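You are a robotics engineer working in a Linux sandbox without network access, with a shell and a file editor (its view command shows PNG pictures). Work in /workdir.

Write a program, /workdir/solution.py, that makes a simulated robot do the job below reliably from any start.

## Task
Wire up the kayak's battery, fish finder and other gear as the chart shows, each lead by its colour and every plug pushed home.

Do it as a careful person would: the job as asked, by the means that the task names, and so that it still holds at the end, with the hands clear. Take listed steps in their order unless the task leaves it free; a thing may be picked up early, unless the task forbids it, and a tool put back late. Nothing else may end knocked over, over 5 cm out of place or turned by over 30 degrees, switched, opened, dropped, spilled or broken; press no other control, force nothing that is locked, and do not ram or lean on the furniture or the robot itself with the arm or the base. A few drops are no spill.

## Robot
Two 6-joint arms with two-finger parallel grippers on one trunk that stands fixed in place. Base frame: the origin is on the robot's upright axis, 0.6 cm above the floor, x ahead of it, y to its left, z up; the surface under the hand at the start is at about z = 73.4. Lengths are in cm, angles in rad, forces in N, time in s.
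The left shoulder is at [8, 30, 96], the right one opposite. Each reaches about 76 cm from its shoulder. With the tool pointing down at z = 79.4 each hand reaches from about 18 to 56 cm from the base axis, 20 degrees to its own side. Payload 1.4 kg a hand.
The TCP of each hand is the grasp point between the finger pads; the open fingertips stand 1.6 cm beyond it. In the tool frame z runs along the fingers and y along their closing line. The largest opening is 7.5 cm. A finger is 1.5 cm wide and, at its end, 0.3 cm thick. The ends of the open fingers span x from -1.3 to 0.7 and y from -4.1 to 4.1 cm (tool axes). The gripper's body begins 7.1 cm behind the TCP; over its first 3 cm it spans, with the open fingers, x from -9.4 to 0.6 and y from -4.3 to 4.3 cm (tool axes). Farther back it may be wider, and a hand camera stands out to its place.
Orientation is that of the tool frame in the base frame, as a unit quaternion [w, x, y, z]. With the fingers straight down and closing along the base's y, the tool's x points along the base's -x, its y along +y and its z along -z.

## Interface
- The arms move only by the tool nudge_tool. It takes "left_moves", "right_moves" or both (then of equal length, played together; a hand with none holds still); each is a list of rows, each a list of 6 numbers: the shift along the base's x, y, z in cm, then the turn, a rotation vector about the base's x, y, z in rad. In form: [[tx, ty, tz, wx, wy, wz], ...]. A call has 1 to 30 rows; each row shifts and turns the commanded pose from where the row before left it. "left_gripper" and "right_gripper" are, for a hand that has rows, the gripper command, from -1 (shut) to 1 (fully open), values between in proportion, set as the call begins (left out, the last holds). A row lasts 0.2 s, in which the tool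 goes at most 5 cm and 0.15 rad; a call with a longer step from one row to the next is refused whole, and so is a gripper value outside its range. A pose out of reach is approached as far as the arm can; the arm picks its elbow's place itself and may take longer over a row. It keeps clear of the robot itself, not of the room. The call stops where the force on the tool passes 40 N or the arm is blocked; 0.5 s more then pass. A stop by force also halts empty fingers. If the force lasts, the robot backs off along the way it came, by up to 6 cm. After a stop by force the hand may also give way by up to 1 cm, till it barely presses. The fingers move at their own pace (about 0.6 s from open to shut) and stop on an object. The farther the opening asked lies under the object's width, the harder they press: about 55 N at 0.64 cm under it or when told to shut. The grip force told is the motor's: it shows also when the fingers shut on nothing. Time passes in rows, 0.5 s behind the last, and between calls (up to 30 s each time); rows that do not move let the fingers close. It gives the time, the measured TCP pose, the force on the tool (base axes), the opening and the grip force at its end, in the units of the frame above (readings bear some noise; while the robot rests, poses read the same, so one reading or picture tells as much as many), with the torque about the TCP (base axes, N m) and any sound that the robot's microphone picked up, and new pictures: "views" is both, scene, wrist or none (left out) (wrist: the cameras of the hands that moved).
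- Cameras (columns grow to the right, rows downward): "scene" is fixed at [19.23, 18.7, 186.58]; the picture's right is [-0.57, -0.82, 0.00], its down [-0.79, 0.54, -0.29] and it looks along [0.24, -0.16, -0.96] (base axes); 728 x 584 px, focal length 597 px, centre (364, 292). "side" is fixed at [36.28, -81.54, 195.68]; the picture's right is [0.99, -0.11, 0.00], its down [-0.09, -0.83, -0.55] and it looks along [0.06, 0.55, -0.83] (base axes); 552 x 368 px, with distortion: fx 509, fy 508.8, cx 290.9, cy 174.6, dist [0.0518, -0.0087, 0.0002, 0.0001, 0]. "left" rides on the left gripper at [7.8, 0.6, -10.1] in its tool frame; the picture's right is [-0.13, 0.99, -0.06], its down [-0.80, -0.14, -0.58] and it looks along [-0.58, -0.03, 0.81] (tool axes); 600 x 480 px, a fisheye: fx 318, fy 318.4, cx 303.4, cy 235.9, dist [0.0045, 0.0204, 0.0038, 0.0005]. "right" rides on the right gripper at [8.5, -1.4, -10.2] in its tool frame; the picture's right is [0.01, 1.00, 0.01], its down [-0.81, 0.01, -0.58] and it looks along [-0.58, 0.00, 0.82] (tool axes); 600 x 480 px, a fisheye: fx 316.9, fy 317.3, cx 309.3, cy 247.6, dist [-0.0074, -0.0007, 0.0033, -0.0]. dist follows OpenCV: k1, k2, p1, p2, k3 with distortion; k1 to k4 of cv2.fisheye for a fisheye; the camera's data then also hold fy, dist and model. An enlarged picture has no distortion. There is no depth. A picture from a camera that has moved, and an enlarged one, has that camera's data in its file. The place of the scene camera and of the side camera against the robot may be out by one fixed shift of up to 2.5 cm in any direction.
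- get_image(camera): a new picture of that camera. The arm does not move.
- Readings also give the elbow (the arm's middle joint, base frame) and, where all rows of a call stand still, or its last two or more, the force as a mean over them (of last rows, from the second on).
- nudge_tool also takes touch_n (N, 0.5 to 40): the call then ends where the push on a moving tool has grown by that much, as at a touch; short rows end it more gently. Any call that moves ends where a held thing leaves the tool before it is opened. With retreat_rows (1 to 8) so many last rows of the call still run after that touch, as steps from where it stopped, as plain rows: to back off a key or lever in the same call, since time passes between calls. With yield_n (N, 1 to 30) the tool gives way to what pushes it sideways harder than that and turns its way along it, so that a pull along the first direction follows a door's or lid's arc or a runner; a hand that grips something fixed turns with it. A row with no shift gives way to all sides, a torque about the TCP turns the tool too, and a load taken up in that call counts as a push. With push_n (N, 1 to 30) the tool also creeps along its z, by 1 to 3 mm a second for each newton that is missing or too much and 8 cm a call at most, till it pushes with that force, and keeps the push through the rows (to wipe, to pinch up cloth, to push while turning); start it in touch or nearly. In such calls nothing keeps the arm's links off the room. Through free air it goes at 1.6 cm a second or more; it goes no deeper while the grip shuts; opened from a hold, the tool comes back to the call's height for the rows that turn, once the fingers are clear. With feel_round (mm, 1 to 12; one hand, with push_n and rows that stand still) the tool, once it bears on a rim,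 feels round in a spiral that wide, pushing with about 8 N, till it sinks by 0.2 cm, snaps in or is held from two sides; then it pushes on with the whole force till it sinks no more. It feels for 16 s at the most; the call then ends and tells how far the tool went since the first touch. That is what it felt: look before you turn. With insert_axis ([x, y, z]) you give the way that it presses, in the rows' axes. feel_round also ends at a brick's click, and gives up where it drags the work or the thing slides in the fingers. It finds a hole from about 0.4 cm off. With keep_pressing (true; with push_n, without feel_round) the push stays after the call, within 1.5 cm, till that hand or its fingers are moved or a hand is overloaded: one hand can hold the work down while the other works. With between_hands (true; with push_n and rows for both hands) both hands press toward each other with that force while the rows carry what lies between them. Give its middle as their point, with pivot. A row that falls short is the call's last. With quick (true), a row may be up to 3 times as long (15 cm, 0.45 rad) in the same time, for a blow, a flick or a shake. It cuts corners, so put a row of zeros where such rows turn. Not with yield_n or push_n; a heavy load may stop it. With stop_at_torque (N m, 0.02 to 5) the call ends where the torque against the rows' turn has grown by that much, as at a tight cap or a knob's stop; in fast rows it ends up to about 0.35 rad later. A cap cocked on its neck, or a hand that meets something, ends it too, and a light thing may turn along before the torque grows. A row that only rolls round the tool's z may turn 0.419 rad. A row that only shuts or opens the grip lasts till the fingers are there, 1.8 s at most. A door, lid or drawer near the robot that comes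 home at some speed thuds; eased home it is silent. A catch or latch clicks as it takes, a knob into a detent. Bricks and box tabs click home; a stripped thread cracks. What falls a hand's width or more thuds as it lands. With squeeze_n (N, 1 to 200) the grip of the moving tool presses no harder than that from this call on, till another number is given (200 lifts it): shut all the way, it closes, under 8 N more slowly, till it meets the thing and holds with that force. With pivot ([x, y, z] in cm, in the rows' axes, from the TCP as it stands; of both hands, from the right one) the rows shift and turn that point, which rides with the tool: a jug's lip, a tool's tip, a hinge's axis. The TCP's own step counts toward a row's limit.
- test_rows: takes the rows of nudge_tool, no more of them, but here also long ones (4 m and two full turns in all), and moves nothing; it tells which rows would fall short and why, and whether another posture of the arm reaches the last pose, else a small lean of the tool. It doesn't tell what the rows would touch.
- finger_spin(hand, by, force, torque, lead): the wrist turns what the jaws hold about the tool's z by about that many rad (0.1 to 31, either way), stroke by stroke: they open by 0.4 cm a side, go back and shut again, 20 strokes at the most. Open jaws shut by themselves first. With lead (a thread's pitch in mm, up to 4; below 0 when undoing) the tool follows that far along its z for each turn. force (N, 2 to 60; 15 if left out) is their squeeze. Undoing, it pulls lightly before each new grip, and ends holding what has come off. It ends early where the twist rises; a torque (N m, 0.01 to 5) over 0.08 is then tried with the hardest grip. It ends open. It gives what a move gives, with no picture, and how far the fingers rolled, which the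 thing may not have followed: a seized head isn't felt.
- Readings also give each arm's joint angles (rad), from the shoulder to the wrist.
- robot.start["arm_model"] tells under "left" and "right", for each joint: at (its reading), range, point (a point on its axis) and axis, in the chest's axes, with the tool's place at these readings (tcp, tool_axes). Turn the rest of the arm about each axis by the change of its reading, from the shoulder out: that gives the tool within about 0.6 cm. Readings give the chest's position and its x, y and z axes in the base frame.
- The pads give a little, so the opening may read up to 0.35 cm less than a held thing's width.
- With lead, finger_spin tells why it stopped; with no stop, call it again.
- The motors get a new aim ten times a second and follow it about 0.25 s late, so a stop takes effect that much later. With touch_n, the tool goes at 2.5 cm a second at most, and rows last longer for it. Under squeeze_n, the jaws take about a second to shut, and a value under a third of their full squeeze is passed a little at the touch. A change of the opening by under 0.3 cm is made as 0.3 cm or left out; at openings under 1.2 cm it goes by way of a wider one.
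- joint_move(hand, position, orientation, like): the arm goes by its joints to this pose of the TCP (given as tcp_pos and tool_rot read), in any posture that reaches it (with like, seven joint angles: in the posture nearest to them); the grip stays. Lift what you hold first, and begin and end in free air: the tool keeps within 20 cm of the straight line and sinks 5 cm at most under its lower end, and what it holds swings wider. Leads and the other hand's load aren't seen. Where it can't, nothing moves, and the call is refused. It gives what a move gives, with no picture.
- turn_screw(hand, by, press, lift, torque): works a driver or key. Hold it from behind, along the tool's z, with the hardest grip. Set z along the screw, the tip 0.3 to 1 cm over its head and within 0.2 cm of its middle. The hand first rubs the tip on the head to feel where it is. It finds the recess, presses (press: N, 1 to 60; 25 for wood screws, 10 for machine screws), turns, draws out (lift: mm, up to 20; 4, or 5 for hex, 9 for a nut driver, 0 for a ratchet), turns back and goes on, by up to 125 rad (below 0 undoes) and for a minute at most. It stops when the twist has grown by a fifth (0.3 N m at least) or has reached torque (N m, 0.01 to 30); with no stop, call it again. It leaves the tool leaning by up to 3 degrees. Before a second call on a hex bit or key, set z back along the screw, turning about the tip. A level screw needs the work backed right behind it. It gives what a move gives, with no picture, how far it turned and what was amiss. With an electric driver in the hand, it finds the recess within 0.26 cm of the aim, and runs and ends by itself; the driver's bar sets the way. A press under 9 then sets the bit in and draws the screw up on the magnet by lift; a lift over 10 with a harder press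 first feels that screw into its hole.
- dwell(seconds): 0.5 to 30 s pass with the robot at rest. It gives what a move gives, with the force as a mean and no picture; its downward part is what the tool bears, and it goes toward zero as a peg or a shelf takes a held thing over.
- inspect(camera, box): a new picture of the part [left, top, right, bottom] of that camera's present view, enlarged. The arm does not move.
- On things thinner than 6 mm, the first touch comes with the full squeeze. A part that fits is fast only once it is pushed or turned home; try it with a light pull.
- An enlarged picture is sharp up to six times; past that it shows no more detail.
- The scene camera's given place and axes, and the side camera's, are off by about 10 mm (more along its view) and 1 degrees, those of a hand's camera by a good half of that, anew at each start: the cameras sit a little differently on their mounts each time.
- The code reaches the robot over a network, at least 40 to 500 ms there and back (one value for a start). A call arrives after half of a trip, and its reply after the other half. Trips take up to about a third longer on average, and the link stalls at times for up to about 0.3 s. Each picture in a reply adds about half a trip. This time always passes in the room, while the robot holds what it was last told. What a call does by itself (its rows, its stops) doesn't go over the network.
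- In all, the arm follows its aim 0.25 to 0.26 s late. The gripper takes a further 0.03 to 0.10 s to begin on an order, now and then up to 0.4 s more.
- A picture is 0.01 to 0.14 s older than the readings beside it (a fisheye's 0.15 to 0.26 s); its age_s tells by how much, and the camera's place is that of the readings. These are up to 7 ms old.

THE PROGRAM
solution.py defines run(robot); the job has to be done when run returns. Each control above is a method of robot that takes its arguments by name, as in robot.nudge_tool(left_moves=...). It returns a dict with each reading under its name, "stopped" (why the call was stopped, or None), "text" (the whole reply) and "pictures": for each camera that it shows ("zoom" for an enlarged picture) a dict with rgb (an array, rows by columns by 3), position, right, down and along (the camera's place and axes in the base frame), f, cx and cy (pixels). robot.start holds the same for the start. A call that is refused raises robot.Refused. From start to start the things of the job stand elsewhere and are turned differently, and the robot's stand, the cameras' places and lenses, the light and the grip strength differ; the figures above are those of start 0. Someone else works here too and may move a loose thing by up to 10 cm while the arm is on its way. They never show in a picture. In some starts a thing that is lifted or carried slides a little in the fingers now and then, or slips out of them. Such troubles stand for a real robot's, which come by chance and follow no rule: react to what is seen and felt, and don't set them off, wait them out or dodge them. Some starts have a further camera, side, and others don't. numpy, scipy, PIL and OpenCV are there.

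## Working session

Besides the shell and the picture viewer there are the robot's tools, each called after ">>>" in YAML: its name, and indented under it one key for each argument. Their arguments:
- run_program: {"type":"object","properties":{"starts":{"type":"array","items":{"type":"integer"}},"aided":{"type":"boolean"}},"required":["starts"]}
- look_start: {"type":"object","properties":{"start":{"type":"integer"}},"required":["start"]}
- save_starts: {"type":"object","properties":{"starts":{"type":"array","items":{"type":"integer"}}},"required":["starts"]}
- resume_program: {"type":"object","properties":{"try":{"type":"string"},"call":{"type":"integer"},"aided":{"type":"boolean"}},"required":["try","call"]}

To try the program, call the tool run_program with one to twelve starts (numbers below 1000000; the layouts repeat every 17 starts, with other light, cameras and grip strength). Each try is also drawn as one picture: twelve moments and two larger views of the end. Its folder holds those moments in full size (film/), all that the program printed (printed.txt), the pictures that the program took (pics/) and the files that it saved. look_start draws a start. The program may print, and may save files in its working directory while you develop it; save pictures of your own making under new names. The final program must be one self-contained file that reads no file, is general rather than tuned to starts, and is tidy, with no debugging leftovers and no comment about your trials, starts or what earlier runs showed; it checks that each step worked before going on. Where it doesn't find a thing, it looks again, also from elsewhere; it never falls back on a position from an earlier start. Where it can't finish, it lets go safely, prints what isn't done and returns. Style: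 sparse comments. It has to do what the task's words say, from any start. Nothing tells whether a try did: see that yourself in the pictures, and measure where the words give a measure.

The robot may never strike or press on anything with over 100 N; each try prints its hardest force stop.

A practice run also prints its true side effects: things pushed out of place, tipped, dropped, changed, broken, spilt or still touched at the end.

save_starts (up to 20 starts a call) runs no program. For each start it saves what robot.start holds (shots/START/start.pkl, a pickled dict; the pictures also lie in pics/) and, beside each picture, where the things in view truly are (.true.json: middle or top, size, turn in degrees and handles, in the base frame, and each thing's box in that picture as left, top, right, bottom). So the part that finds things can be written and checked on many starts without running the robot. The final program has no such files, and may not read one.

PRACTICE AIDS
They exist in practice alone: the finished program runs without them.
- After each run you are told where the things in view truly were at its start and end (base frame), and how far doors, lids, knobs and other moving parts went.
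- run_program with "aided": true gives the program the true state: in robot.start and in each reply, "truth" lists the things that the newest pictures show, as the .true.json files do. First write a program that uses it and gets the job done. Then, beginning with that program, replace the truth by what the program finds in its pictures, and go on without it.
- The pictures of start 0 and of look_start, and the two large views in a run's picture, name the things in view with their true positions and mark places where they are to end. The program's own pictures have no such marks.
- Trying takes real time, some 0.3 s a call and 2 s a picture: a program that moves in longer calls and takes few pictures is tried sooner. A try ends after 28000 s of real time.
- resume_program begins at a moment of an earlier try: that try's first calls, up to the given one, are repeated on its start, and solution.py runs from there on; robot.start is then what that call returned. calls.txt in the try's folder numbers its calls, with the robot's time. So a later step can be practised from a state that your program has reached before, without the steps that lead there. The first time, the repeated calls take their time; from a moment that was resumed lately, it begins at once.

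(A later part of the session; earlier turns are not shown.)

```bash
cd /workdir && cat src/p5*.py src/p6*.py
```

```text
# ---------------------------------------------------------------- the gear and the room round it

CHART = {
    'red': (('battery', 'FINDER'), ('fish finder', 'POWER')),
    'white': (('battery', 'LIGHT'), ('stern light', 'LIGHT')),
    'blue': (('battery', 'PUMP'), ('livewell pump', 'PUMP')),
    'green': (('battery', 'SOLAR'), ('solar panel', 'SOLAR')),
    'yellow': (('fish finder', 'SONAR'), ('transducer', 'SONAR')),
}
PORT_HEIGHT, PORT_PITCH = 4.0, 4.71
SPARE_CABLE = 19  # by about this much a lead is longer than the way between its ports

# Each device, left to right, with its ports and its bulk. A box is given from the middle of the ports:
# half its width, its front and back, its bottom and top over the bench.
DEVICES = {
    'transducer': (['SONAR'], [(2.1, 0, 4.5, 0, 6.6), (3.5, 0, 4.5, 0, 0.6), (1.5, 1.3, 13, 0, 10.5)]),
    'fish finder': (['SONAR', 'POWER'], [(5.8, 0, 6, 0, 6.6), (7.2, 0, 6, 0, 0.6), (6.2, 0.6, 7, 6, 15.5)]),
    'battery': (['FINDER', 'LIGHT', 'PUMP', 'SOLAR'],
                [(10.8, 0, 13, 0, 12), (11.1, -0.35, 13.4, 12, 14), (6, 5, 8, 14, 17.6)]),
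    'solar panel': (['SOLAR'],
                    [(2.1, 0, 4.5, 0, 6.6), (3.5, 0, 4.5, 0, 0.6), (4.8, 0, 4, 6.6, 11), (4.8, 2, 10, 11, 19)]),
    'livewell pump': (['PUMP'], [(2.5, 0, 7.5, 0, 11), (3.9, 0, 5, 0, 0.6), (2, 0.6, 4.5, 11, 14.5)]),
    'stern light': (['LIGHT'], [(2.1, 0, 4.5, 0, 6.6), (3.5, 0, 4.5, 0, 0.6), (1.7, 0.5, 4, 6, 28)]),
}


class Port:
    def __init__(self, device, word, centre, inward):
        self.device, self.word, self.centre, self.inward = device, word, centre, inward
        self.colour = None  # of the plug that is in it
        self.home = False
        self.misses = 0
        self.presses = 0  # that its plug is still to get
        self.doubts = 0  # how often pictures disagreed with what the hands found

    def __str__(self):
        return f'{self.device} {self.word}'


def inward_of(centres):
    along = np.linalg.svd((centres - centres.mean(0)) * [1, 1, 0])[2][0]
    return np.cross(along * np.sign(along[1]), UP)


def across_and_into(ports, points):
    offsets = points - np.mean([port.centre for port in ports], 0)
    x, y, _ = ports[0].inward
    return np.abs(offsets @ [y, -x, 0]), offsets @ [x, y, 0]


def port_row(rings):
    """The ten ports from left to right: the battery's four, evenly spaced, between six on one line."""
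    rings = np.reshape(sorted(rings, key=lambda ring: -ring[1]), (-1, 3))
    if len(rings) >= 10:
        rings = rings[np.abs(rings[:, 2] - np.median(rings[:, 2])) < 1]
    for row in map(np.array, itertools.combinations(rings[:16], 10)):
        fixed, steps = row[[0, 1, 2, 7, 8, 9]], np.diff(row[3:7], axis=0)
        if (np.ptp(fixed @ inward_of(fixed)) < 1.2 and norm(steps - steps.mean(0)).max() < 0.6
                and abs(norm(steps).mean() / PORT_PITCH - 1) < 0.2 and norm(np.diff(row, axis=0)).min() > 3):
            return row
    return None


class Board:
    """The devices on the bench."""

    def __init__(self, row):
        fixed = row[[0, 1, 2, 7, 8, 9]]
        self.middle, self.inward = fixed.mean(0), inward_of(fixed)
        self.scale = norm(row[3] - row[6]) / 3 / PORT_PITCH
        self.level = np.polyfit(row[:, 1], row[:, 2] - PORT_HEIGHT * self.scale, 1)
        names = [(device, word) for device, (words, _) in DEVICES.items() for word in words]
        self.ports = {name: Port(*name, centre, inward_of(row[3:7]) if name[0] == 'battery' else self.inward)
                      for name, centre in zip(names, row)}

    def ports_of(self, device):
        return [port for port in self.ports.values() if port.device == device]

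    def ports_for(self, colour):
        return [self.ports[name] for name in CHART[colour]]

    def loop(self, colour):
        """The rough course of a lead once both its plugs are in."""
        a, b = self.ports_for(colour)
        part = np.linspace(0, 1, 40)[:, None]
        ends = [port.centre - port.inward * 22 * out for port, out in ((a, 0), (a, 1), (b, 1), (b, 0))]
        return sum(weight * part ** k * (1 - part) ** (3 - k) * end for k, (weight, end) in enumerate(zip((1, 3, 3, 1), ends)))

    def height(self, points):
        return points[..., 2] - np.polyval(self.level, points[..., 1])

    def at_height(self, point, height):
        return point + UP * (height - self.height(point))

    def front(self, points):
        """How far points lie in front of the fixed devices."""
        return (self.middle - points) @ self.inward

    def beyond(self, points):
        """How far points lie outside the safe part of the bench."""
        last = self.ports['stern light', 'LIGHT'].centre
        return np.maximum(self.front(points) - 19, (points - last) @ np.cross(self.inward, UP) - 12).clip(0)

    def open_bench(self, points):
        """Whether points on the bench lie where no device covers or hides them."""
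        hidden = self.front(points) < -14
        for device, (_, boxes) in DEVICES.items():
            aside, depth = across_and_into(self.ports_of(device), points)
            hidden |= (depth > -0.3) & (aside < boxes[1][0] * self.scale + 0.3 + 0.4 * depth)
        return ~hidden

    def grid(self, height):
        return level_grid(self.at_height(self.middle * [1, 0, 1] - [9, 0, 0], height), (27, 68), 0.125)

    def seated_plug(self, port, colour, gap=0.0):
        return Plug(colour, port.centre - port.inward * (PLUG_FACE * self.scale + gap), port.inward, self.scale)

    def loose_plugs(self, view, colour, grid):
        """The plugs of a colour that a view shows lying on a level grid."""
        seats = [self.seated_plug(port, colour).at(-0.5) for port in self.ports_for(colour) if port.colour]
        return [plug for plug in spot_plugs(view, colour, grid, self.open_bench(grid), self.scale)
                if all(norm(np.cross(seat - view.origin, unit(plug.centre - view.origin))) > 2 for seat in seats)]

    def clearance(self, points):
        """Each point's distance from the devices and from the plugs in them."""
        bulks = [(self.ports_of(device), boxes) for device, (_, boxes) in DEVICES.items()]
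        bulks += [([port], [(0.75, -4.5, 0, 3.2, 4.8)]) for port in self.ports.values() if port.colour]
        nearest, heights = np.inf, self.height(points)
        for ports, boxes in bulks:
            aside, depth = across_and_into(ports, points)
            for half, front, back, bottom, top in np.array(boxes) * self.scale:
                beyond = np.array([aside - half, np.maximum(front - depth, depth - back),
                                   np.maximum(bottom - heights, heights - top)])
                nearest = np.minimum(nearest, np.sqrt(np.sum(beyond.clip(0) ** 2, 0)) + beyond.max(0).clip(None, 0))
        return nearest

    def follow_battery(self, views):
        """Finds the battery's ports anew if it has been moved, and tells whether it has."""
        ports = self.ports_of('battery')
        centres = np.array([port.centre for port in ports])
        middle, cell = centres.mean(0), 0.2
        grid = level_grid(middle, (18, 22), cell)
        marks = np.max([ring_marks(view, grid, ports[0].inward, RING_RADIUS * self.scale) for view in views], 0)
        shifts = level_grid(np.zeros(3), (13, 13), cell)
        turns = [turn(UP * angle) for angle in np.linspace(-0.6, 0.6, 61)]
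        scores = np.zeros((len(turns),) + shifts.shape[:2])
        for score, turned in zip(scores, turns):
            for centre in middle + (centres - middle) @ turned.T:
                cells = (centre + shifts - grid[0, 0])[..., 1::-1] / cell
                score += cv2.remap(marks, cells.astype(np.float32), None, cv2.INTER_LINEAR) / 4
        if scores.max() < max(0.3, 1.12 * scores[27:34, norm(shifts) < 0.9].max()):
            return False
        k, i, j = np.unravel_index(scores.argmax(), scores.shape)
        for port in ports:
            port.centre, port.inward = middle + shifts[i, j] + turns[k] @ (port.centre - middle), turns[k] @ port.inward
        return True


class End:
    """A lead's loose end: its plug (of score 0 if it is only guessed) and the cable's course from there."""

    def __init__(self, plug, cable):
        self.plug, self.cable, self.colour = plug, cable, plug.colour

    def stretch(self, k):
        return Stretch(self.colour, self.cable[k], self.cable[k - 2] - self.cable[k + 2], self.plug.scale)


class Scene:
    """What views from above show of the leads."""

    def __init__(self, board, views):
        self.board, self.views = board, views
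        self.clutter = Clutter(views, board.grid(0.3))
        self.free = board.open_bench(self.clutter.grid)
        self.clutter.strength['white'] *= self.free

    def loose_ends(self, colour):
        board, clutter, grid = self.board, self.clutter, self.board.grid(0.7 * self.board.scale)
        seated = [board.seated_plug(port, colour) for port in board.ports_for(colour) if port.colour]
        plugs = [plug for view in self.views for plug in board.loose_plugs(view, colour, grid)]
        ends = []
        for plug in sorted(plugs, key=lambda plug: -plug.score):
            if len(ends + seated) < 2 and all(norm(plug.centre - end.plug.centre) > 4.5 for end in ends):
                cable = clutter.trace(colour, plug.at(PLUG_TAIL) - UP * 0.45, -plug.axis)
                if len(cable) > 14 and (plug.score > 0.65 or len(clutter.trace(colour, plug.at(1), plug.axis)) < 9):
                    ends.append(End(plug, cable))
        if len(ends + seated) == 2:
            return ends
        cable = ends[0].cable if ends else self.cable_from(seated[0]) if seated else clutter.longest(colour, self.free)
        return ends + [self.far_end(colour, course) for course in (cable, cable[::-1])[:2 - len(ends + seated)]
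                       if len(course) > 16]

    def far_end(self, colour, cable):
        """A guess at the end that a cable leads to. What hangs over the bench's edge is thought of as lying level."""
        board = self.board
        over = np.flatnonzero(board.beyond(cable[12:]) > 4.5)
        if len(over) or board.beyond(cable[-1]) > 3:
            cable = cable[:13 + over[0]] if len(over) else cable
            a, b = board.ports_for(colour)
            hidden = max(4, norm(a.centre - b.centre) + SPARE_CABLE - 3 - TRACE_STEP * len(cable))
            cable = np.r_[cable, cable[-1] + np.outer(np.arange(TRACE_STEP, hidden, TRACE_STEP), unit(cable[-1] - cable[-7]))]
        return End(Plug(colour, cable[-2] + UP * 0.45, cable[-2] - cable[-7], board.scale), cable[-5::-1])

    def cable_from(self, plug):
        level = self.clutter.grid[0, 0, 2]
        return max((self.clutter.trace(plug.colour, view.on_level(view.project(plug.at(along)), level), -plug.axis)
                    for view in self.views for along in (-2.5, -4)), key=len)

    def shows_seated(self, port, colour):
        """Whether a plug is seen in a port; None if no view shows the place."""
        plug = self.board.seated_plug(port, colour)
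        views = [view for view in self.views if view.shows(plug.at(np.linspace(-2, 1.3, 5)), 5).all()
                 and abs(view.origin[1] - plug.centre[1]) < 32]
        scores = [fit_plug([view], plug, UP, [0.3, 0.3, 0.05, 0.03, 0.03], [0.2]).score for view in views]
        return bool(max(scores) > (0.52 if colour == 'white' else 0.29)) if scores else None


# ---------------------------------------------------------------- the room that an arm needs

OPENING = 2.3
FINGERTIPS = finger_points(OPENING)[:, :4].reshape(-1, 3)


def hand_points(opening):
    """Points on the outside of the fingers and of the gripper's body, in the tool frame."""
    fingers = finger_points(opening)
    backs = np.linspace(fingers[:, 16], fingers[:, 20], 9)
    body = itertools.product(np.linspace(-9.4, 0.6, 5), np.linspace(-4.3, 4.3, 5), (-7.1, -9))
    motor = [(-4.4 + 3 * np.cos(t), 3 * np.sin(t), z) for t in np.arange(8) * np.pi / 4 for z in (-12, -15, -18, -21)]
    return np.array([*fingers.reshape(-1, 3), *backs.reshape(-1, 3), *body, *motor])


HAND = hand_points(OPENING)


def arm_clearance(board, arm, joints, held=None):
    """The least room between an arm or what it holds and the gear, the bench or the robot's shoulders."""
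    pose, pivots, _ = arm.chain(joints + arm.bend(joints))
    wrist = place(pose, [-4.4, 0, -16.6])
    camera = place(pose, np.linspace(arm.camera[:3, 3], [0, 0, -14], 4)[:3])
    parts = [(place(pose, HAND), 0), (camera, 1.3),
             (wrist + np.outer([0, 4, 7], unit(pivots[4] - wrist)), 3.6),
             (np.linspace(pivots[3], pivots[2], 9), 4.8)]
    if held:
        parts.append((held.moved(pose).at(np.array([-1.5, 0, 1.5])), held.radius))
    points = np.concatenate([part for part, _ in parts])
    radii = np.concatenate([np.full(len(part), radius) for part, radius in parts])
    shoulders = np.max([points[:, 0] - 14, points[:, 2] - 92, 82 - points[:, 2], np.abs(points[:, 1]) - 42], 0)
    return min(np.min(np.minimum(board.clearance(points), shoulders) - radii), board.height(camera[0]) - 1.5)


# ---------------------------------------------------------------- planning

PAD = np.array([0.05, 0, 1.17])  # where a plug lies between the fingertips, in the tool frame
LIFT = 5.5
HARDEST_PUSH = 31


class Grasp:
    """A way to take a plug or a cable: how far along it, with what lean and roll, and whether from its front."""

    def __init__(self, arm, along, lean, roll=0, reverse=False):
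        self.arm, self.along, self.lean, self.roll, self.reverse = arm, along, lean, roll, reverse

    def pose(self, plug):
        yaw = yaw_of(plug.axis) + 180 * self.reverse
        lean = self.lean + min(0, rise_of(plug.axis)) * (self.lean > 40)
        axes = turn(heading(yaw) * np.radians(self.roll)) @ tool_pose(0, yaw, lean)[:3, :3]
        pose = frame(plug.at(self.along) - axes @ PAD, axes)
        lowest = min(plug.centre[2], plug.at(self.along)[2]) - 0.62 * plug.scale
        rise = turn(heading(yaw) * np.radians(self.roll)) @ UP
        return shifted(pose, rise / rise[2] * (lowest - place(pose, FINGERTIPS)[:, 2].min()))

    def held(self, plug):
        return plug.moved(np.linalg.inv(self.pose(plug)))


def pose_holding(held, plug, roll=0, tilt=0):
    """The tool's pose that puts a held plug in another's place, rolled about its axis and tilted about its tip."""
    def axes(axis, side):
        side = unit(side - axis * (side @ axis))
        return np.c_[axis, side, np.cross(axis, side)]

    side = turn(plug.axis * np.radians(roll)) @ np.cross(UP, plug.axis)
    turned = turn(-side * np.radians(tilt)) @ axes(plug.axis, side) @ axes(held.axis, np.array([0, 1.0, 0])).T
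    return frame(plug.at(PLUG_TIP) - turned @ held.at(PLUG_TIP), turned)


def crowding(clutter, plug, along):
    """The cost of other leads lying on a plug or cable, or where the fingers come down beside it."""
    side = unit(np.cross(UP, plug.axis))
    swept = plug.at(along + np.linspace(-0.5, 0.5, 3))[:, None] + np.linspace(-1.4, 1.4, 9)[:, None] * side
    nose = plug.at(np.linspace(0, 2.2, 5) * plug.radius / Plug.radius)
    beside, ahead = (clutter.room(points, plug.colour).min() for points in (swept, nose))
    return 80 * max(0, 0.4 - beside) + 40 * max(0, 0.4 - ahead)


class Planner:
    """Chooses poses and paths that the arms can reach without touching anything."""

    def __init__(self, board, arms):
        self.board, self.arms = board, arms

    def cost(self, arm, poses, least=0.25):
        """How cramped a run of poses is for an arm; infinite if it cannot take them."""
        joints, cost = None, 0
        for pose in poses:
            joints = arm.joints_for(pose, joints)
            room = -1 if joints is None else arm_clearance(self.board, arm, joints)
            if room < least:
                return np.inf
            slack = min(np.min(joints - arm.limits[0]), np.min(arm.limits[1] - joints))
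            cost = max(cost, 4 * max(0, 1 - room) + 12 * max(0, 0.25 - slack) + abs(joints[5]) + abs(joints[0]))
        return cost

    def taking(self, grasp, plug):
        pose = grasp.pose(plug)
        return self.cost(grasp.arm, [shifted(pose, UP * rise) for rise in (0, 2, 4, LIFT)]) + abs(grasp.roll) / 4

    def plugging(self, arm, held, port):
        """The cost of plugging in a held plug, and the hand's best roll and tilt for it."""
        best = np.inf, 0, 0
        for extra, roll, tilt in sorted((abs(roll) / 6 + tilt * 0.9, roll, tilt)
                                        for roll in (0, -15, 15) for tilt in (0, 2, 4, 6, 9)):
            if extra + 1.5 < best[0]:
                seats = [self.board.seated_plug(port, held.colour, gap) for gap in (0, 4)]
                cost = self.cost(arm, [pose_holding(held, seat, roll, tilt) for seat in seats], least=0.1)
                best = min(best, (cost + extra, roll, tilt))
        return best

    def direct(self, plug, port, arms):
        """The cost of taking a plug and plugging it in with the same grip, and the best grasp for that."""
        best = np.inf, None
        for arm in arms:
            grasps = [Grasp(arm, -0.6, lean, roll) for lean in (48, 45, 42) for roll in (0, -12, 12)]
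            costs = [self.taking(grasp, plug) + (48 - grasp.lean) / 3 for grasp in grasps]
            if min(costs) < best[0]:
                grasp = grasps[np.argmin(costs)]
                cost = min(costs) + self.plugging(arm, grasp.held(plug), port)[0]
                best = (cost, grasp) if cost < best[0] else best
        return best

    def pressing(self, port):
        """The grip on a plug in its port that can push hardest: (arm, the plug in the tool frame, roll)."""
        plug, best = self.board.seated_plug(port, port.colour), (np.inf, None)
        for arm, lean, roll in itertools.product(self.arms, (58, 54, 49), (0, -15, 15, -30, 30)):
            held = Grasp(arm, -0.6, lean).held(plug)
            pose = pose_holding(held, plug, roll)
            cost = self.cost(arm, [pose, shifted(pose, UP * 3 - port.inward * 1.5)], least=0.1)
            if cost < np.inf:
                strength = arm.loading(arm.joints_for(pose), held.at(PLUG_TIP), port.inward)[1]
                cost += abs(roll) / 8 + 2 * max(0, HARDEST_PUSH - strength) + norm(arm.pose[:3, 3] - plug.centre) / 3
                best = (cost, (arm, held, roll)) if cost < best[0] else best
        if not best[1]:
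            raise Trouble(f'the plug in {port} cannot be reached')
        return best[1]

    def any_grasp(self, piece):
        """The cost of taking a plug or cable only to move it, and the best grasp for that."""
        best = np.inf, None
        for roll, reverse, lean, arm in itertools.product((0, -11, 11, -20, 20), (False, True), (15, 0, 35), self.arms):
            grasp = Grasp(arm, 0, lean, roll, reverse)
            if abs(roll) / 4 + 2 < best[0]:
                cost = self.taking(grasp, piece) + abs(lean - 15) / 20
                best = (cost, grasp) if cost < best[0] else best
        return best

    def moves(self, end, k, piece, clutter):
        """Ways to move a lead by a piece at its cable's k-th point: (cost, motion, the plug after it), best first."""
        board, plug = self.board, end.plug
        length, way, twist = (values.reshape(-1, 1) for values in np.meshgrid(
            [5, 8, 12, 17, 23], np.radians(np.arange(0, 360, 20)), np.radians(np.arange(-90, 91, 22.5))))
        shifts = length * np.c_[np.cos(way), np.sin(way), 0 * way]

        def carried(point, part=1.0):
            offset = (point - piece.centre) * [1, 1, 0]
            return point + shifts * part + offset * (np.cos(twist * part) - 1) + np.cross(UP, offset) * np.sin(twist * part)

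        centres = carried(plug.centre)
        axes = carried(plug.at(1)) - centres
        doubt = np.clip(k - 2, 0, 15) / 10  # the farther from the plug, the less it does as the hand does
        cost = ((0.15 + 0.2 * doubt) * length + (1 + 4 * doubt) * np.abs(twist))[:, 0]
        if k > 8:  # from afar a plug can only be dragged
            leader, centres = end.cable[k - 6], plug.centre
            for part in np.linspace(0.1, 1, 10):
                axes = unit((centres - carried(leader, part)) * [1, 1, 0])
                centres = carried(leader, part) + axes * norm(plug.centre - leader)
            cost += 40 * (unit(shifts) @ unit(plug.centre - piece.centre) + 0.2).clip(0)
        far = min(k + 32, len(end.cable) - 1)
        old, new = piece.centre - end.cable[far], piece.centre + shifts - end.cable[far]
        swing = np.arctan2(np.cross(old, new)[:, 2], new @ old)
        cost += 3 * np.abs(twist[:, 0] - swing) + 1.2 * (norm(old) - new @ unit(old) * 0.5 - norm(new) * 0.5 - 5).clip(0)
        leash = max(norm(piece.centre - end.cable[-1]), 0.85 * TRACE_STEP * (len(end.cable) - k))
        cost += 20 * (norm(piece.centre + shifts - end.cable[-1]) - leash).clip(0)
        room = np.min([clutter.room(centres + axes * along, end.colour) for along in (-2, 0, 2)], 0)
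        cost += 4 * (3.5 - room).clip(0) + 4 * (2 - clutter.room(piece.centre + shifts, end.colour)).clip(0)
        cost += sum(1.5 * (clutter.room(piece.centre + shifts * part, end.colour) < 1.3) for part in (0.3, 0.5, 0.7))
        cost += 2.5 * (8 - board.clearance(centres)).clip(0) + 3 * board.beyond(centres - 2 * board.inward)
        cost += 3 * board.beyond(piece.centre + shifts) + 20 * (-unit(axes) @ board.inward).clip(0)
        for i in np.argsort(cost)[:14]:
            turned = turn(UP * twist[i])
            yield (cost[i], frame(piece.centre + shifts[i] - turned @ piece.centre, turned),
                   Plug(end.colour, board.at_height(centres[i], 0.75), axes[i] * [1, 1, 0], plug.scale))

    def shift(self, end, ports, clutter, setbacks):
        """The best way to bring a plug where it can be taken for a port: (grasp, piece to take, motion)."""
        holds = [(k, end.stretch(k)) for k in (2, 5, *range(8, len(end.cable) - 12, 4))]
        best = np.inf, None
        for k, piece in [(-3, end.plug)] * bool(end.plug.score) + holds:
            base = (0.35 * k + crowding(clutter, piece, 0) + 12 * setbacks(piece)
                    + 15 * max(0, self.board.beyond(piece.centre) - (3.5 if k > 0 else 6)))
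            cost, grasp = self.any_grasp(piece) if base + 5 < best[0] else (np.inf, None)
            for extra, motion, plug in self.moves(end, k, piece, clutter) if grasp else []:
                extra += base + cost
                if extra < best[0]:
                    extra += 0.3 * self.taking(grasp, piece.moved(motion))
                if extra + 2 < best[0]:
                    extra += 0.4 * min(35, *(self.direct(plug, port, self.arms)[0] for port in ports))
                    best = (extra, (grasp, piece, motion)) if extra < best[0] else best
        if not best[1]:
            raise Trouble(f'the {end.colour} lead cannot be moved')
        return best[1]

    def route(self, arm, goal, held=None):
        """A joint path to a pose: straight if that is clear, else by way of poses farther from the gear."""
        end = arm.joints_for(goal)
        if end is None:
            raise Trouble('a pose is out of reach')
        start = arm.pose
        wanted = min(1.5, *(arm_clearance(self.board, arm, joints, held) - 0.15 for joints in (arm.joints, end)))
        lowest = min(place(pose, HAND)[:, 2].min() for pose in (start, goal)) - 1
        detours = [(0, 0), (0, 3), (0, 7), (2, 11)] if held else [(0, 0), (4, 0), (4, 4), (10, 0), (10, 6), (18, 4), (2, 9)]
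        for legs in sorted(itertools.product(detours, repeat=2), key=np.sum):
            stops = [shifted(pose, UP * up - self.board.inward * back)
                     for pose, (up, back) in zip((start, goal), legs) if up or back]
            path = [arm.joints]
            for stop in stops + [goal]:
                joints = arm.joints_for(stop)
                if joints is None:
                    break
                leg = straight_path(arm, path[-1], stop, 2.5) or joint_path(arm, path[-1], joints)
                if any(arm_clearance(self.board, arm, joints, held) < wanted
                       or place(arm.pose_at(joints), HAND)[:, 2].min() < lowest for joints in leg):
                    break
                path += leg
            else:
                return path[1:]
        raise Trouble('there is no clear way')

    def overhead(self, arm, point):
        """A pose from which an arm's camera looks down on a point."""
        bearing = yaw_of(point - arm.points[0])
        for lean, height, swing in itertools.product((0, -12, 12, 25, 40), (9, 13, 17), (0, -40, 40, -80, 80)):
            ahead = heading(bearing + swing) * (2 - height * np.tan(np.radians(lean)))
            pose = tool_pose(point + ahead + UP * height, bearing + swing, lean)
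            if self.cost(arm, [pose], least=1.5) < np.inf:
                return pose
        raise Trouble('a lead cannot be looked at')

    def lookout(self, arm, aside):
        """A pose high over the bench's front, from which the camera sees from the bench's edge to the ports."""
        along = np.cross(UP, self.board.inward)
        ports = self.board.middle + along * (aside * arm.side - self.board.middle[1]) / along[1]
        edge = self.board.at_height(ports - [28, 0, 0], 0)
        for lean in range(30, -1, -2):
            pose = tool_pose([np.clip(ports[0] - 26, 23, 32), aside * arm.side, ports[2] + 21], 0, lean)
            local = place(np.linalg.inv(pose @ arm.camera), edge)
            if abs(local[1]) < 0.9 * local[2]:
                break
        return pose
```

```bash
cd /workdir && cat src/p7*.py src/d1.py src/dev_base.py
```

```text
# ---------------------------------------------------------------- the job

LATENESS = {'red': 0, 'yellow': 0, 'green': 0, 'blue': 4, 'white': 60}  # leads that span others' ports go last
MOST_STEPS = 90
TRIAL_OFFSETS = [(0, 0), (0, 0), (0, 0.2), (0, 0), (0, -0.2), (0.2, 0), (0, 0), (-0.2, 0)]  # across and up

# Poses for the first look round, left hand then right: x, outwards, z, yaw outwards, lean.
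SURVEY = [((31, 30, 93, 0, 15),) * 2, ((31, 34, 90, 40, 35),) * 2, ((32, 44, 88, -35, 40),) * 2,
          ((33, 22, 85, 0, 45),) * 2, ((33, 45, 97, 10, 10), (32, 2, 86, -10, 42)),
          ((35, 40, 99, -50, 50), (33, 5, 97, -35, 20)), ((33, 25, 100, 0, 40),) * 2,
          ((33, 5, 97, -35, 20), (35, 40, 99, -50, 50)), ((32, 2, 86, -10, 42), (33, 45, 97, 10, 10))]


class Job:
    def __init__(self, robot):
        self.rig = Rig(robot)
        self.board = self.planner = None
        self.load = None  # the arm that carries something, what it carries, and the pose it was lifted to
        self.setbacks = []

    # ---- looking

    def views_from(self, paths, **options):
        self.rig.glide(paths, **options)
        return [self.rig.look(arm) for arm in paths]

    def survey(self):
        """Looks round to calibrate the arms and to find the ports; from other places again if need be."""
        rig = self.rig
        views = [View(rig.robot.start['pictures'][arm.name], arm) for arm in rig.arms]
        for ahead, out, up in ((0, 0, 0), (1, 4, 1), (-3, 8, 2)):
            for stop in SURVEY:
                poses = [tool_pose([x + ahead, (y + out) * arm.side, z + up], yaw * arm.side, lean)
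                         for arm, (x, y, z, yaw, lean) in zip(rig.arms, stop)]
                with suppress(Trouble):
                    views += self.views_from({arm: straight_path(arm, arm.joints, pose) or [arm.joints]
                                              for arm, pose in zip(rig.arms, poses)})
            row = port_row(find_rings(views[-30:])) if min(calibrate(rig.arms, views[-30:])) > 150 else None
            if row is not None:
                self.board = Board(row)
                self.planner = Planner(self.board, rig.arms)
                return
        raise Trouble('the ten ports were not found')

    def look_out(self, aside):
        goals = {arm: self.planner.lookout(arm, aside) for arm in self.rig.arms}
        for arm, goal in goals.items():
            if arm.pose[1, 3] * arm.side < 12:
                self.rig.glide({arm: self.planner.route(arm, goal)})
        views = self.views_from({arm: self.planner.route(arm, goal) for arm, goal in goals.items()})
        self.board.follow_battery(views)
        return Scene(self.board, views)

    def examine(self, arm, piece):
        """Looks down on a plug or cable from close by. Gives the view, the piece as it shows, and what lies round it."""
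        self.travel(arm, self.planner.overhead(arm, piece.centre), opening=OPENING)
        view = self.rig.zoom(arm, piece.centre, 6)
        clutter = Clutter([view], level_grid(piece.centre, (6, 6), 0.06))
        if isinstance(piece, Stretch):
            seen = clutter.fit_stretch(piece)
        else:
            guesses = [piece] + self.board.loose_plugs(view, piece.colour, level_grid(piece.centre, (6, 6), 0.125))[:1]
            fits = [fit_plug([view], guess, UP, [0.5, 0.5, 0.25, 0.15, 0.12], [0.3, 0.15, 0.07]) for guess in guesses]
            for fit in fits:
                fit.score *= body_colour(view, fit) == piece.colour
            seen = max(fits, key=lambda fit: fit.score)
        if seen.score < 0.55:
            raise Trouble(f'the {piece.colour} lead is not where it was seen')
        return view, seen, clutter

    def gauge(self, arm, held, port):
        """One close picture of the held plug and the port."""
        self.check_grip(arm, held)
        centre = place(arm.pose, held.centre)
        return self.rig.zoom(arm, (centre + port.centre) / 2, 2.2 + norm(np.cross(centre - port.centre, port.inward)) / 2)

    # ---- moving

    def travel(self, arm, goal, held=None, **options):
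        other = self.rig.other(arm)
        if min(place(goal, HAND)[:, 1] * arm.side) < 4 and other.pose[1, 3] * other.side < 36:
            aside = tool_pose([24, 44 * other.side, self.board.middle[2] + 21], 40 * other.side, 10)
            self.rig.glide({other: self.planner.route(other, aside)})
        self.rig.glide({arm: self.planner.route(arm, goal, held)}, **options)

    def take(self, grasp, view, piece):
        """Picks a plug or a cable up. Gives it in the tool frame."""
        rig, arm = self.rig, grasp.arm
        thin = isinstance(piece, Stretch)
        self.travel(arm, shifted(grasp.pose(piece), UP * LIFT), opening=1.5 if thin else OPENING)
        near = rig.zoom(arm, piece.centre, 4)
        if thin:
            closer = Clutter([near], level_grid(piece.centre, (4, 4), 0.06)).fit_stretch(piece)
        else:
            closer = fit_plug([view, near], piece, UP, [0.15, 0.15, 0.3, 0.05, 0.1], [0.2, 0.1, 0.06])
        if self.planner.taking(grasp, closer) == np.inf:
            closer.axis = piece.axis
        piece = closer if closer.score > 0.3 else piece
        pose = grasp.pose(piece)
        for rise in (1.8, 0.8, 0, 0):
            rig.line(arm, shifted(pose, UP * rise), pace=0.8)
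            miss = place(arm.pose, PAD) - place(pose, PAD)
            if miss[2] > rise + 1.3 or abs(miss @ piece.axis) < 0.15 and miss[2] < 0.12:
                break
        if miss[2] > (0.7 if thin else 0.3):
            raise Trouble(f'the fingers do not get down beside the {piece.colour} lead')
        rig.grip(arm, 0)
        held = piece.moved(np.linalg.inv(arm.pose))
        held.centre[1], held.axis = 0, unit(held.axis * [1, 0, 1])
        self.check_grip(arm, held)
        self.load = arm, held, shifted(pose, UP * LIFT)
        rig.line(arm, shifted(pose, UP * LIFT), pace=1.2)
        self.check_grip(arm, held)
        return held

    def check_grip(self, arm, held):
        width = 2 * held.radius * held.scale
        if not max(0.08, width - 0.45) < arm.opening < width + 0.05:
            raise Trouble(f'the fingers do not hold the {held.colour} lead as they should')

    def lay_down(self, arm):
        """Lowers the hand to the bench, lets go and rises."""
        rig, pose = self.rig, arm.pose
        camera = self.board.height(place(pose, arm.camera[:3, 3])) - 1.8
        drop = min(camera, self.board.height(place(pose, FINGERTIPS)).min() - 0.4)
        self.load = None
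        if drop > 0.4:
            rig.line(arm, shifted(pose, -UP * drop), pace=1)
        rig.grip(arm, OPENING)
        rig.line(arm, shifted(pose, UP * (LIFT - drop)), pace=1.2)

    # ---- plugging in

    def before_port(self, arm, held, port, gap):
        """The tool's pose with the held plug's tip so far in front of the port."""
        cost, *angles = self.planner.plugging(arm, held, port)
        if cost == np.inf:
            raise Trouble(f'the {held.colour} plug sits badly in the fingers')
        return pose_holding(held, self.board.seated_plug(port, held.colour, PIN * held.scale + gap), *angles)

    def line_up(self, arm, held, port, side):
        """Holds a plug beside its port, then before it, and measures both. Gives the plug in the tool frame."""
        board, right = self.board, np.cross(port.inward, UP)
        before, share = self.before_port(arm, held, port, 3), 0.3
        for aside in (1.4, 3, -3):
            self.travel(arm, shifted(before, (right * aside * side + UP * 2.3) * board.scale), held)
            if port.device == 'battery' and board.follow_battery([self.rig.look(arm)]):
                raise Trouble('the battery has moved')
            view = self.gauge(arm, held, port)
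            ring = sight_ring(view, port.centre, port.inward, RING_RADIUS * board.scale)
            if ring and ring[1] > share:
                port.centre, share = ring
            if share > 0.5:
                break
        if share <= 0.3:
            raise Trouble(f'the port {port} is not seen')
        self.rig.line(arm, self.before_port(arm, held, port, 2.4), pace=1.1)
        held = fit_held([view, self.gauge(arm, held, port)], held)
        if held.score < 0.6:
            raise Trouble(f'the {held.colour} plug has slipped in the fingers')
        return held

    def plug_in(self, arm, held, port, side):
        for _ in range(3):
            across, up = TRIAL_OFFSETS[port.misses % len(TRIAL_OFFSETS)]
            port.misses += 1
            held = self.line_up(arm, held, port, side)
            aim = shifted(self.before_port(arm, held, port, -0.15), np.cross(port.inward, UP) * across + UP * (up - 0.03))
            thrust = Thrust(self.rig, arm, aim, held.at(PLUG_TIP), port.inward)
            self.listen()
            entered = thrust.touch() and thrust.drive(22) > 0.1
            port.home = self.rig.heard('snap')
            if port.home or entered or not thrust.withdraw():
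                port.colour, port.misses, port.presses = held.colour, 0, 4
                return self.release(arm, port)
        raise Trouble(f'the {held.colour} plug does not go into {port}')

    def release(self, arm, port):
        """Lets the arm go slack, and lets go of a plug in its port."""
        self.load = None
        self.rig.follow({arm: [arm.joints + arm.droop]})
        self.rig.grip(arm, OPENING)
        if self.rig.heard('snap') or port.home:
            port.home, port.presses = True, 0
        self.rig.line(arm, shifted(arm.pose, UP * 3 - port.inward * 1.5), pace=0.8)

    def press_home(self, port):
        """Takes a plug that sits in its port with a lower hand, which can push harder, and pushes it home."""
        rig = self.rig
        port.presses -= 1
        arm, held, roll = self.planner.pressing(port)
        pose = pose_holding(held, self.board.seated_plug(port, port.colour, 0.1 if port.home else 0.4), roll)
        self.travel(arm, shifted(pose, UP * 3 - port.inward), opening=OPENING)
        for rise in (1.6, 0.6, 0):
            rig.line(arm, shifted(pose, UP * rise), pace=0.8)
        self.listen()
        rig.grip(arm, 0)
        if arm.opening < 0.8:
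            port.colour, port.home, port.presses = None, False, 0
        else:
            Thrust(rig, arm, pose, held.at(PLUG_TIP), port.inward).drive(HARDEST_PUSH)
        self.release(arm, port)

    def listen(self):
        """A snap that no push made may be a plug coming out: then all are to be pressed again."""
        if self.rig.heard('snap'):
            for port in self.board.ports.values():
                port.presses = max(port.presses, bool(port.colour))

    def let_go(self):
        """Puts back what a hand carries, opens the fingers and raises the hands off the bench."""
        if self.load:
            arm, held, pose = self.load
            with suppress(Trouble):
                if arm.opening > 0.08:
                    with suppress(Trouble):
                        self.travel(arm, pose, held)
                    self.lay_down(arm)
            self.load = None
        for arm in self.rig.arms:
            with suppress(Trouble):
                if arm.opening < OPENING - 0.25:
                    self.rig.grip(arm, OPENING)
                if self.board.height(arm.pose[:3, 3]) < 6:
                    self.rig.line(arm, shifted(arm.pose, UP * 4))

    # ---- the steps

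    def connect(self, end, port, arm):
        """Takes a plug and plugs it in."""
        view, plug, clutter = self.examine(arm, end.plug)
        grasp = self.planner.direct(plug, port, [arm])[1]
        if not grasp or crowding(clutter, plug, grasp.along) > 17 * (1 + self.tried('shift', end.plug)):
            raise Trouble(f'the {end.colour} plug cannot be taken as it lies')
        held = self.take(grasp, view, plug)
        self.plug_in(arm, held, port, np.sign((end.cable[-1] - port.centre) @ np.cross(port.inward, UP)))

    def shift(self, end, port, clutter):
        """Moves a lead so that its plug lies better."""
        grasp, piece, motion = self.planner.shift(end, [port], clutter, lambda piece: self.tried('hold', piece))
        self.setbacks.append(('hold', piece))
        view, piece, clutter = self.examine(grasp.arm, piece)
        if crowding(clutter, piece, 0) > 16 * self.tried('shift', end.plug) or self.planner.taking(grasp, piece) == np.inf:
            raise Trouble(f'the {end.colour} lead cannot be taken there')
        held = self.take(grasp, view, piece)
        self.travel(grasp.arm, motion @ grasp.arm.pose, held)
        self.lay_down(grasp.arm)

    # ---- the whole

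    def open_ports(self, colour):
        return [port for port in self.board.ports_for(colour) if not port.colour]

    def tried(self, step, piece):
        """How often a step was tried on a piece where it lies now."""
        return sum(step == other_step and piece.colour == other.colour and norm(piece.centre - other.centre) < 1.6
                   for other_step, other in self.setbacks)

    def lead_rank(self, colour, ends, clutter):
        """How late a lead should be wired, so that it neither buries nor drags the others, nor slides off the bench."""
        others = [end for end in ends if end.colour != colour]
        cable = np.concatenate([end.cable for end in ends if end.colour == colour])
        crossed = clutter.at(clutter.mask([end.colour for end in others]).astype(float), cable).max()
        rank = LATENESS[colour] + 0.3 * self.board.front(cable).mean() + 5 * crossed
        rank += sum(2 * max(0, 6 - norm((self.board.loop(colour) - end.plug.at(-1))[:, :2]).min())
                    for end in others if end.colour != 'white')
        steps = sum(step != 'hold' and piece.colour == colour for step, piece in self.setbacks)
        urgency = 25 if len(self.open_ports(colour)) == 1 else 70 * (self.board.beyond(cable).max() > 4.5)
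        return rank - urgency + 6 * max(0, steps - 4)

    def end_rank(self, end, port):
        """How little it suits to put this plug into this port next, by where the lead's other end will then lie."""
        board = self.board
        rank = 2 * port.misses - 4 * min(6, board.beyond(end.plug.centre))
        ports = self.open_ports(end.colour)
        if len(ports) == 1:
            return rank
        far, onward = end.cable[-1], unit(end.cable[-1] - end.cable[-8])
        crossed = (far - end.plug.centre) @ unit(port.centre - ports[port is ports[0]].centre)
        slack = max(0, 0.85 * TRACE_STEP * len(end.cable) - norm(far - port.centre))
        risk = board.beyond(far + (onward - 0.3 * board.inward) * slack)
        return rank + max(0, crossed) + 0.25 * slack + 2 * risk

    def choose(self, scene):
        """The end to deal with next, its port, and a grasp if it can be plugged in as it lies."""
        ends = [end for colour in CHART if self.open_ports(colour) for end in scene.loose_ends(colour)]
        if not ends:
            raise Trouble('no loose lead is seen')
        colour = min((end.colour for end in ends), key=lambda colour: self.lead_rank(colour, ends, scene.clutter))
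        choices = []
        for end, port in itertools.product([end for end in ends if end.colour == colour], self.open_ports(colour)):
            rank = self.end_rank(end, port) + 5 * (not end.plug.score)
            choices.append((rank + 22 + 7 * self.tried('shift', end.plug), end, port, None))
            if end.plug.score or not self.board.beyond(end.plug.centre):
                effort, grasp = self.planner.direct(end.plug, port, self.rig.arms)
                effort += 2 * crowding(scene.clutter, end.plug, -0.6) + 36 * self.tried('connect', end.plug)
                choices.append((rank + effort / 2, end, port, grasp))
        return min(choices, key=lambda choice: choice[0])[1:]

    def review(self, scene):
        """Has the fingers check each port whose state the pictures doubt a second time."""
        for colour in CHART:
            for port in self.board.ports_for(colour):
                if (port.colour or port.misses) and scene.shows_seated(port, colour) == (not port.colour):
                    port.doubts += 1
                    if port.doubts in (2, 6, 12):
                        port.colour, port.presses = colour, 2

    def wire(self):
        ports = self.board.ports.values()
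        calm = 0
        for aside in itertools.islice(itertools.cycle((22, 18, 26)), MOST_STEPS):
            try:
                self.listen()
                due = [port for port in ports if port.presses]
                calm = calm + 1 if all(port.colour for port in ports) and not due else 0
                if calm > 2:
                    return
                if due:
                    self.press_home(due[0])
                    continue
                scene = self.look_out(aside)
                self.review(scene)
                if not calm and not any(port.presses for port in ports):
                    end, port, grasp = self.choose(scene)
                    self.setbacks.append(('connect' if grasp else 'shift', end.plug))
                    if grasp:
                        self.connect(end, port, grasp.arm)
                    else:
                        self.shift(end, port, scene.clutter)
            except Trouble as trouble:
                print(f'Looking again, as {trouble}.')
                self.let_go()

    def report(self):
        undone = [f'the {colour} plug ' + (f'was not heard to snap home in {port}' if port.colour else f'is not in {port}')
                  for colour in CHART for port in self.board.ports_for(colour) if not port.home]
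        print('Not done: ' + '; '.join(undone) + '.' if undone else 'All ten plugs are home.')


def run(robot):
    job = Job(robot)
    try:
        job.survey()
    except Trouble as trouble:
        print(f'Not done: nothing is wired, as {trouble}.')
        return
    job.wire()
    job.let_go()
    job.report()
import traceback
def fmt(x):
    if isinstance(x,End): return fmt(x.plug)+' n%d'%len(x.cable)
    if isinstance(x,Plug): return '%s%s y%.0f r%.0f s%.2f'%(x.colour[0]+'~'*isinstance(x,Stretch),np.round(x.centre,1 if x.centre[2]>20 else 2),yaw_of(x.axis),rise_of(x.axis),x.score)
    if isinstance(x,Grasp): return 'G(%s l%d r%d%s)'%(x.arm.name[0],x.lean,x.roll,' rev'*x.reverse)
    if isinstance(x,Arm): return x.name[0].upper()
    if isinstance(x,(list,tuple)): return '('+' '.join(fmt(y) for y in x[:5])+')'
    if isinstance(x,np.ndarray): return 'turn%.0f'%yaw_of(x[:3,0]) if x.shape==(4,4) else str(x) if x.size<7 else ''
    if isinstance(x,float): return '%.2f'%x
    if isinstance(x,(View,Clutter,Job,Board,Planner,Rig,Scene)) or callable(x): return ''
    return str(x)
SPY=[None]
def trace(cls,name,args=True):
    f=getattr(cls,name)
    def g(*a,**k):
        n=SPY[0].n;A=[fmt(x) for x in a if fmt(x) and args]
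        try: r=f(*a,**k)
        except Trouble as e:
            print('[%d]'%n,name,*A,'!!');raise
        print('[%d]'%n,name,*A,'->',fmt(r),fmt(r[1].moved(r[2])) if name=='shift' else 'w%.2f'%a[1].arm.opening if name=='take' else '');return r
    setattr(cls,name,g)
def keep(kind,*x):
    with open('L.pkl','ab') as f: pickle.dump((kind,SPY[0].n)+x,f)
def _gs(s):
    d={k:v for k,v in s.__dict__.items() if k not in('blurred','rgb','fingers')}
    d['jpg']=cv2.imencode('.jpg',s.rgb,[cv2.IMWRITE_JPEG_QUALITY,97,cv2.IMWRITE_JPEG_SAMPLING_FACTOR,cv2.IMWRITE_JPEG_SAMPLING_FACTOR_444])[1];d['fpng']=cv2.imencode('.png',s.fingers)[1];return d
View.__getstate__=_gs
def hook(job):
    SPY[0]=job.rig.robot
    for n in ('examine','take','line_up'): trace(Job,n)
    trace(Planner,'shift')
    le=Scene.loose_ends
    def g(s,c):
        r=le(s,c);print('   ends',fmt(r));return r
    Scene.loose_ends=g
    sr=sight_ring
    def g(v,c,*a):
        r=sr(v,c,*a);keep('ring',v,c,a,r);print('ring',r and '%s %.1f'%((r[0]-c)[1:],r[1]),end=' ');return r
    globals()['sight_ring']=g
    fh=fit_held
    def g(v,h):
        r=fh(v,h);keep('held',v,h,r);d=(r.at(PLUG_TIP)-h.at(PLUG_TIP));print('held',np.array([d[1],d@np.cross(h.axis,[0,1,0])]),end=' ');return r
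    globals()['fit_held']=g
    trace(Planner,'pressing')
    ss=Scene.shows_seated
    def seated(s,p,c):
        r=ss(s,p,c)
        if r==(not p.colour): print('DOUBT',p,r)
        return r
    Scene.shows_seated=seated
    fb=Board.follow_battery
    def g(s,v):
        c=[p.centre for p in s.ports_of('battery')];r=fb(s,v)
        if r: print('BATTERY MOVED',[p.centre-x for p,x in zip(s.ports_of('battery'),c)][::3])
        return r
    Board.follow_battery=g
    fp=fit_plug
    def fit(view,plug,up,spread,reaches):
        r=fp(view,plug,up,spread,reaches)
        if len(reaches)>1: keep('fit',view,plug,up,spread,reaches,r)
        return r
    globals()['fit_plug']=fit
    fs=Clutter.fit_stretch
    fo=Rig.follow;cur=[]
    def wrap(name):
        f=getattr(Thrust,name)
        def g(s,*a):
            if name=='touch' or a==(HARDEST_PUSH,): print('push tilt0 roll%.0f'%rise_of(s.pose[:3,1]),end=' ')
            cur[:]=[s]
            try:
                r=f(s,*a)
                if name=='drive': print('HOME' if 'snap' in s.rig.sounds else 'MISS','g%.2f'%r)
                elif not r: print('NOT',name)
                return r
            finally: cur.clear()
        setattr(Thrust,name,g)
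    for n in ('touch','drive','withdraw'): wrap(n)
    pr=Thrust.press
    def press(s,f):
        pr(s,f);e=s.miss();print('%.0fN:%.2f,%.2f,%.2f'%(s.force,s.depth,e@np.cross(UP,s.direction),e[2]),end=' ')
    Thrust.press=press
    def follow(s,paths,*a,**k):
        r=fo(s,paths,*a,**k)
        x=[l for l in r['text'].split('\n') if not l.startswith(('left_','right_','left j','right j','chest','clock','stops so','hardest')) and l.strip() and 'age_s' not in l]
        if cur:
            if x: print(*x,end=' ')
        elif x: print('  #',SPY[0].n,' | '.join(x)[:300],[(a.force,a.opening) for a in paths])
        elif any(norm(a.force)>9 for a in paths): print('  #',SPY[0].n,'force',[a.force for a in paths])
        return r
    Rig.follow=follow
    cb=calibrate
    def cal(*a):
        r=cb(*a);print('calib',r);return r
    globals()['calibrate']=cal
    lo=Job.look_out
    st={k:v for k,v in job.rig.robot.start.items() if k!='pictures'};st['pictures']={k:v for k,v in job.rig.robot.start['pictures'].items() if k in('left','right')}
    pickle.dump(st,open('start.pkl','wb'))
    def look(s,*a,**k):
        pickle.dump(dict(arms=s.rig.arms,job={k:v for k,v in s.__dict__.items() if k!='rig'}),open('S%d.pkl'%SPY[0].n,'wb'))
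        print('[%d] LOOK cpu%.0f'%(SPY[0].n,time.process_time()));r=lo(s,*a,**k);keep('look',r.views,s.board);return r
    Job.look_out=look
def run(robot):
    t0=time.time()
    if RESUME:
        rig,D=resume(robot,RESUME);rig.robot.n=int(RESUME.split('/S')[1][:-4])
        job=Job.__new__(Job);job.__dict__.update(D['job']);job.rig=rig;job.planner.arms=rig.arms
    else: job=Job(Spy(robot))
    hook(job)
    try:
        if not RESUME: job.survey();print('scale',job.board.scale)
        job.wire();job.let_go();job.report()
    except Exception: traceback.print_exc(file=sys.stdout)
    print('DONE',sum(bool(p.colour) for p in job.board.ports.values()),'cpu',time.process_time(),'real',time.time()-t0)
    print(' '*3000)
RESUME=None

import pickle, sys, types, time, os, glob
np.set_printoptions(precision=2,suppress=True,linewidth=200,legacy='1.25')
_m=types.ModuleType('sol');sys.modules['sol']=_m
for _k,_v in list(globals().items()):
    if isinstance(_v,type) and _v.__module__ in ('<run_path>','__main__','builtins') and _k[0]!='_':
        _v.__module__='sol';setattr(_m,_k,_v)
class Spy:
    def __init__(s,robot,start=None):
        s._r=robot; s.start=start or robot.start; s.n=0; s.loud=False
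    def __getattr__(s,k):
        f=getattr(s._r,k)
        if k=='Refused' or not callable(f): return f
        def g(**kw):
            r=f(**kw); s.n+=1
            if s.loud and k not in('inspect','get_image'):
                hs=[h for h in('left','right') if h+'_moves' in kw]
                rest=[l for l in r['text'].split('\n') if not l.startswith(('left_','right_','chest','clock','left joints','right joints'))]
                print('#',s.n,k[:5],{a:(round(b,2) if isinstance(b,float) else b) for a,b in kw.items() if 'moves' not in a and 'axis' not in a},*[(h[0],len(kw[h+'_moves']),r.get(h+'_force'),r.get(h+'_grip_width'),r.get(h+'_grip_force')) for h in hs],' | '.join(rest)[:400])
            return r
        return g
def save_state(rig,name='S.pkl',**more):
    pickle.dump(dict(start=rig.robot.start,arms=rig.arms,**more),open(name,'wb'))
def resume(robot,path):
    D=pickle.load(open('/workdir/runs/'+path,'rb'))
    rig=Rig(Spy(robot,pickle.load(open('/workdir/runs/'+path.split('/')[0]+'/start.pkl','rb'))))
    for a,b in zip(rig.arms,D['arms']):
        a.errors=b.errors;a.droop=getattr(b,'droop',np.zeros(6))
        a.joints=b.joints;a.aim=b.aim;a.slack=b.slack;a.opening=b.opening
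    return rig,D
def png(v,name): cv2.imwrite(name+'.png',v.rgb[...,::-1])
def draw_plug(v,face,d,k=1.0,im=None,col=(255,0,255)):
    im=v.rgb[...,::-1].copy() if im is None else im
    u=unit(np.cross(d,UP+1e-4));w=np.cross(d,u);a=np.linspace(0,2*np.pi,40)
    for s,r in [(-3.63,.3),(-2.7,.43),(-2.3,.75),(-.1,.75),(.88,.1)]:
        p=v.project(face+k*(s*d+r*(np.cos(a)[:,None]*u+np.sin(a)[:,None]*w)))
        cv2.polylines(im,[np.int32(np.clip(p,-1e4,1e4)*16)],False,col,1,cv2.LINE_AA,4)
    return im
View.__getstate__=lambda s:{k:v for k,v in s.__dict__.items() if k!='blurred'}
def _ss(s,d):
    if 'jpg' in d: d['rgb']=cv2.imdecode(d.pop('jpg'),1);d['fingers']=cv2.imdecode(d.pop('fpng'),0)
    s.__dict__.update(d);s.blurred={};s.__dict__.setdefault('fingers',np.zeros(s.rgb.shape[:2],np.uint8))
View.__setstate__=_ss
COL=['red','white','blue','green','yellow']
```

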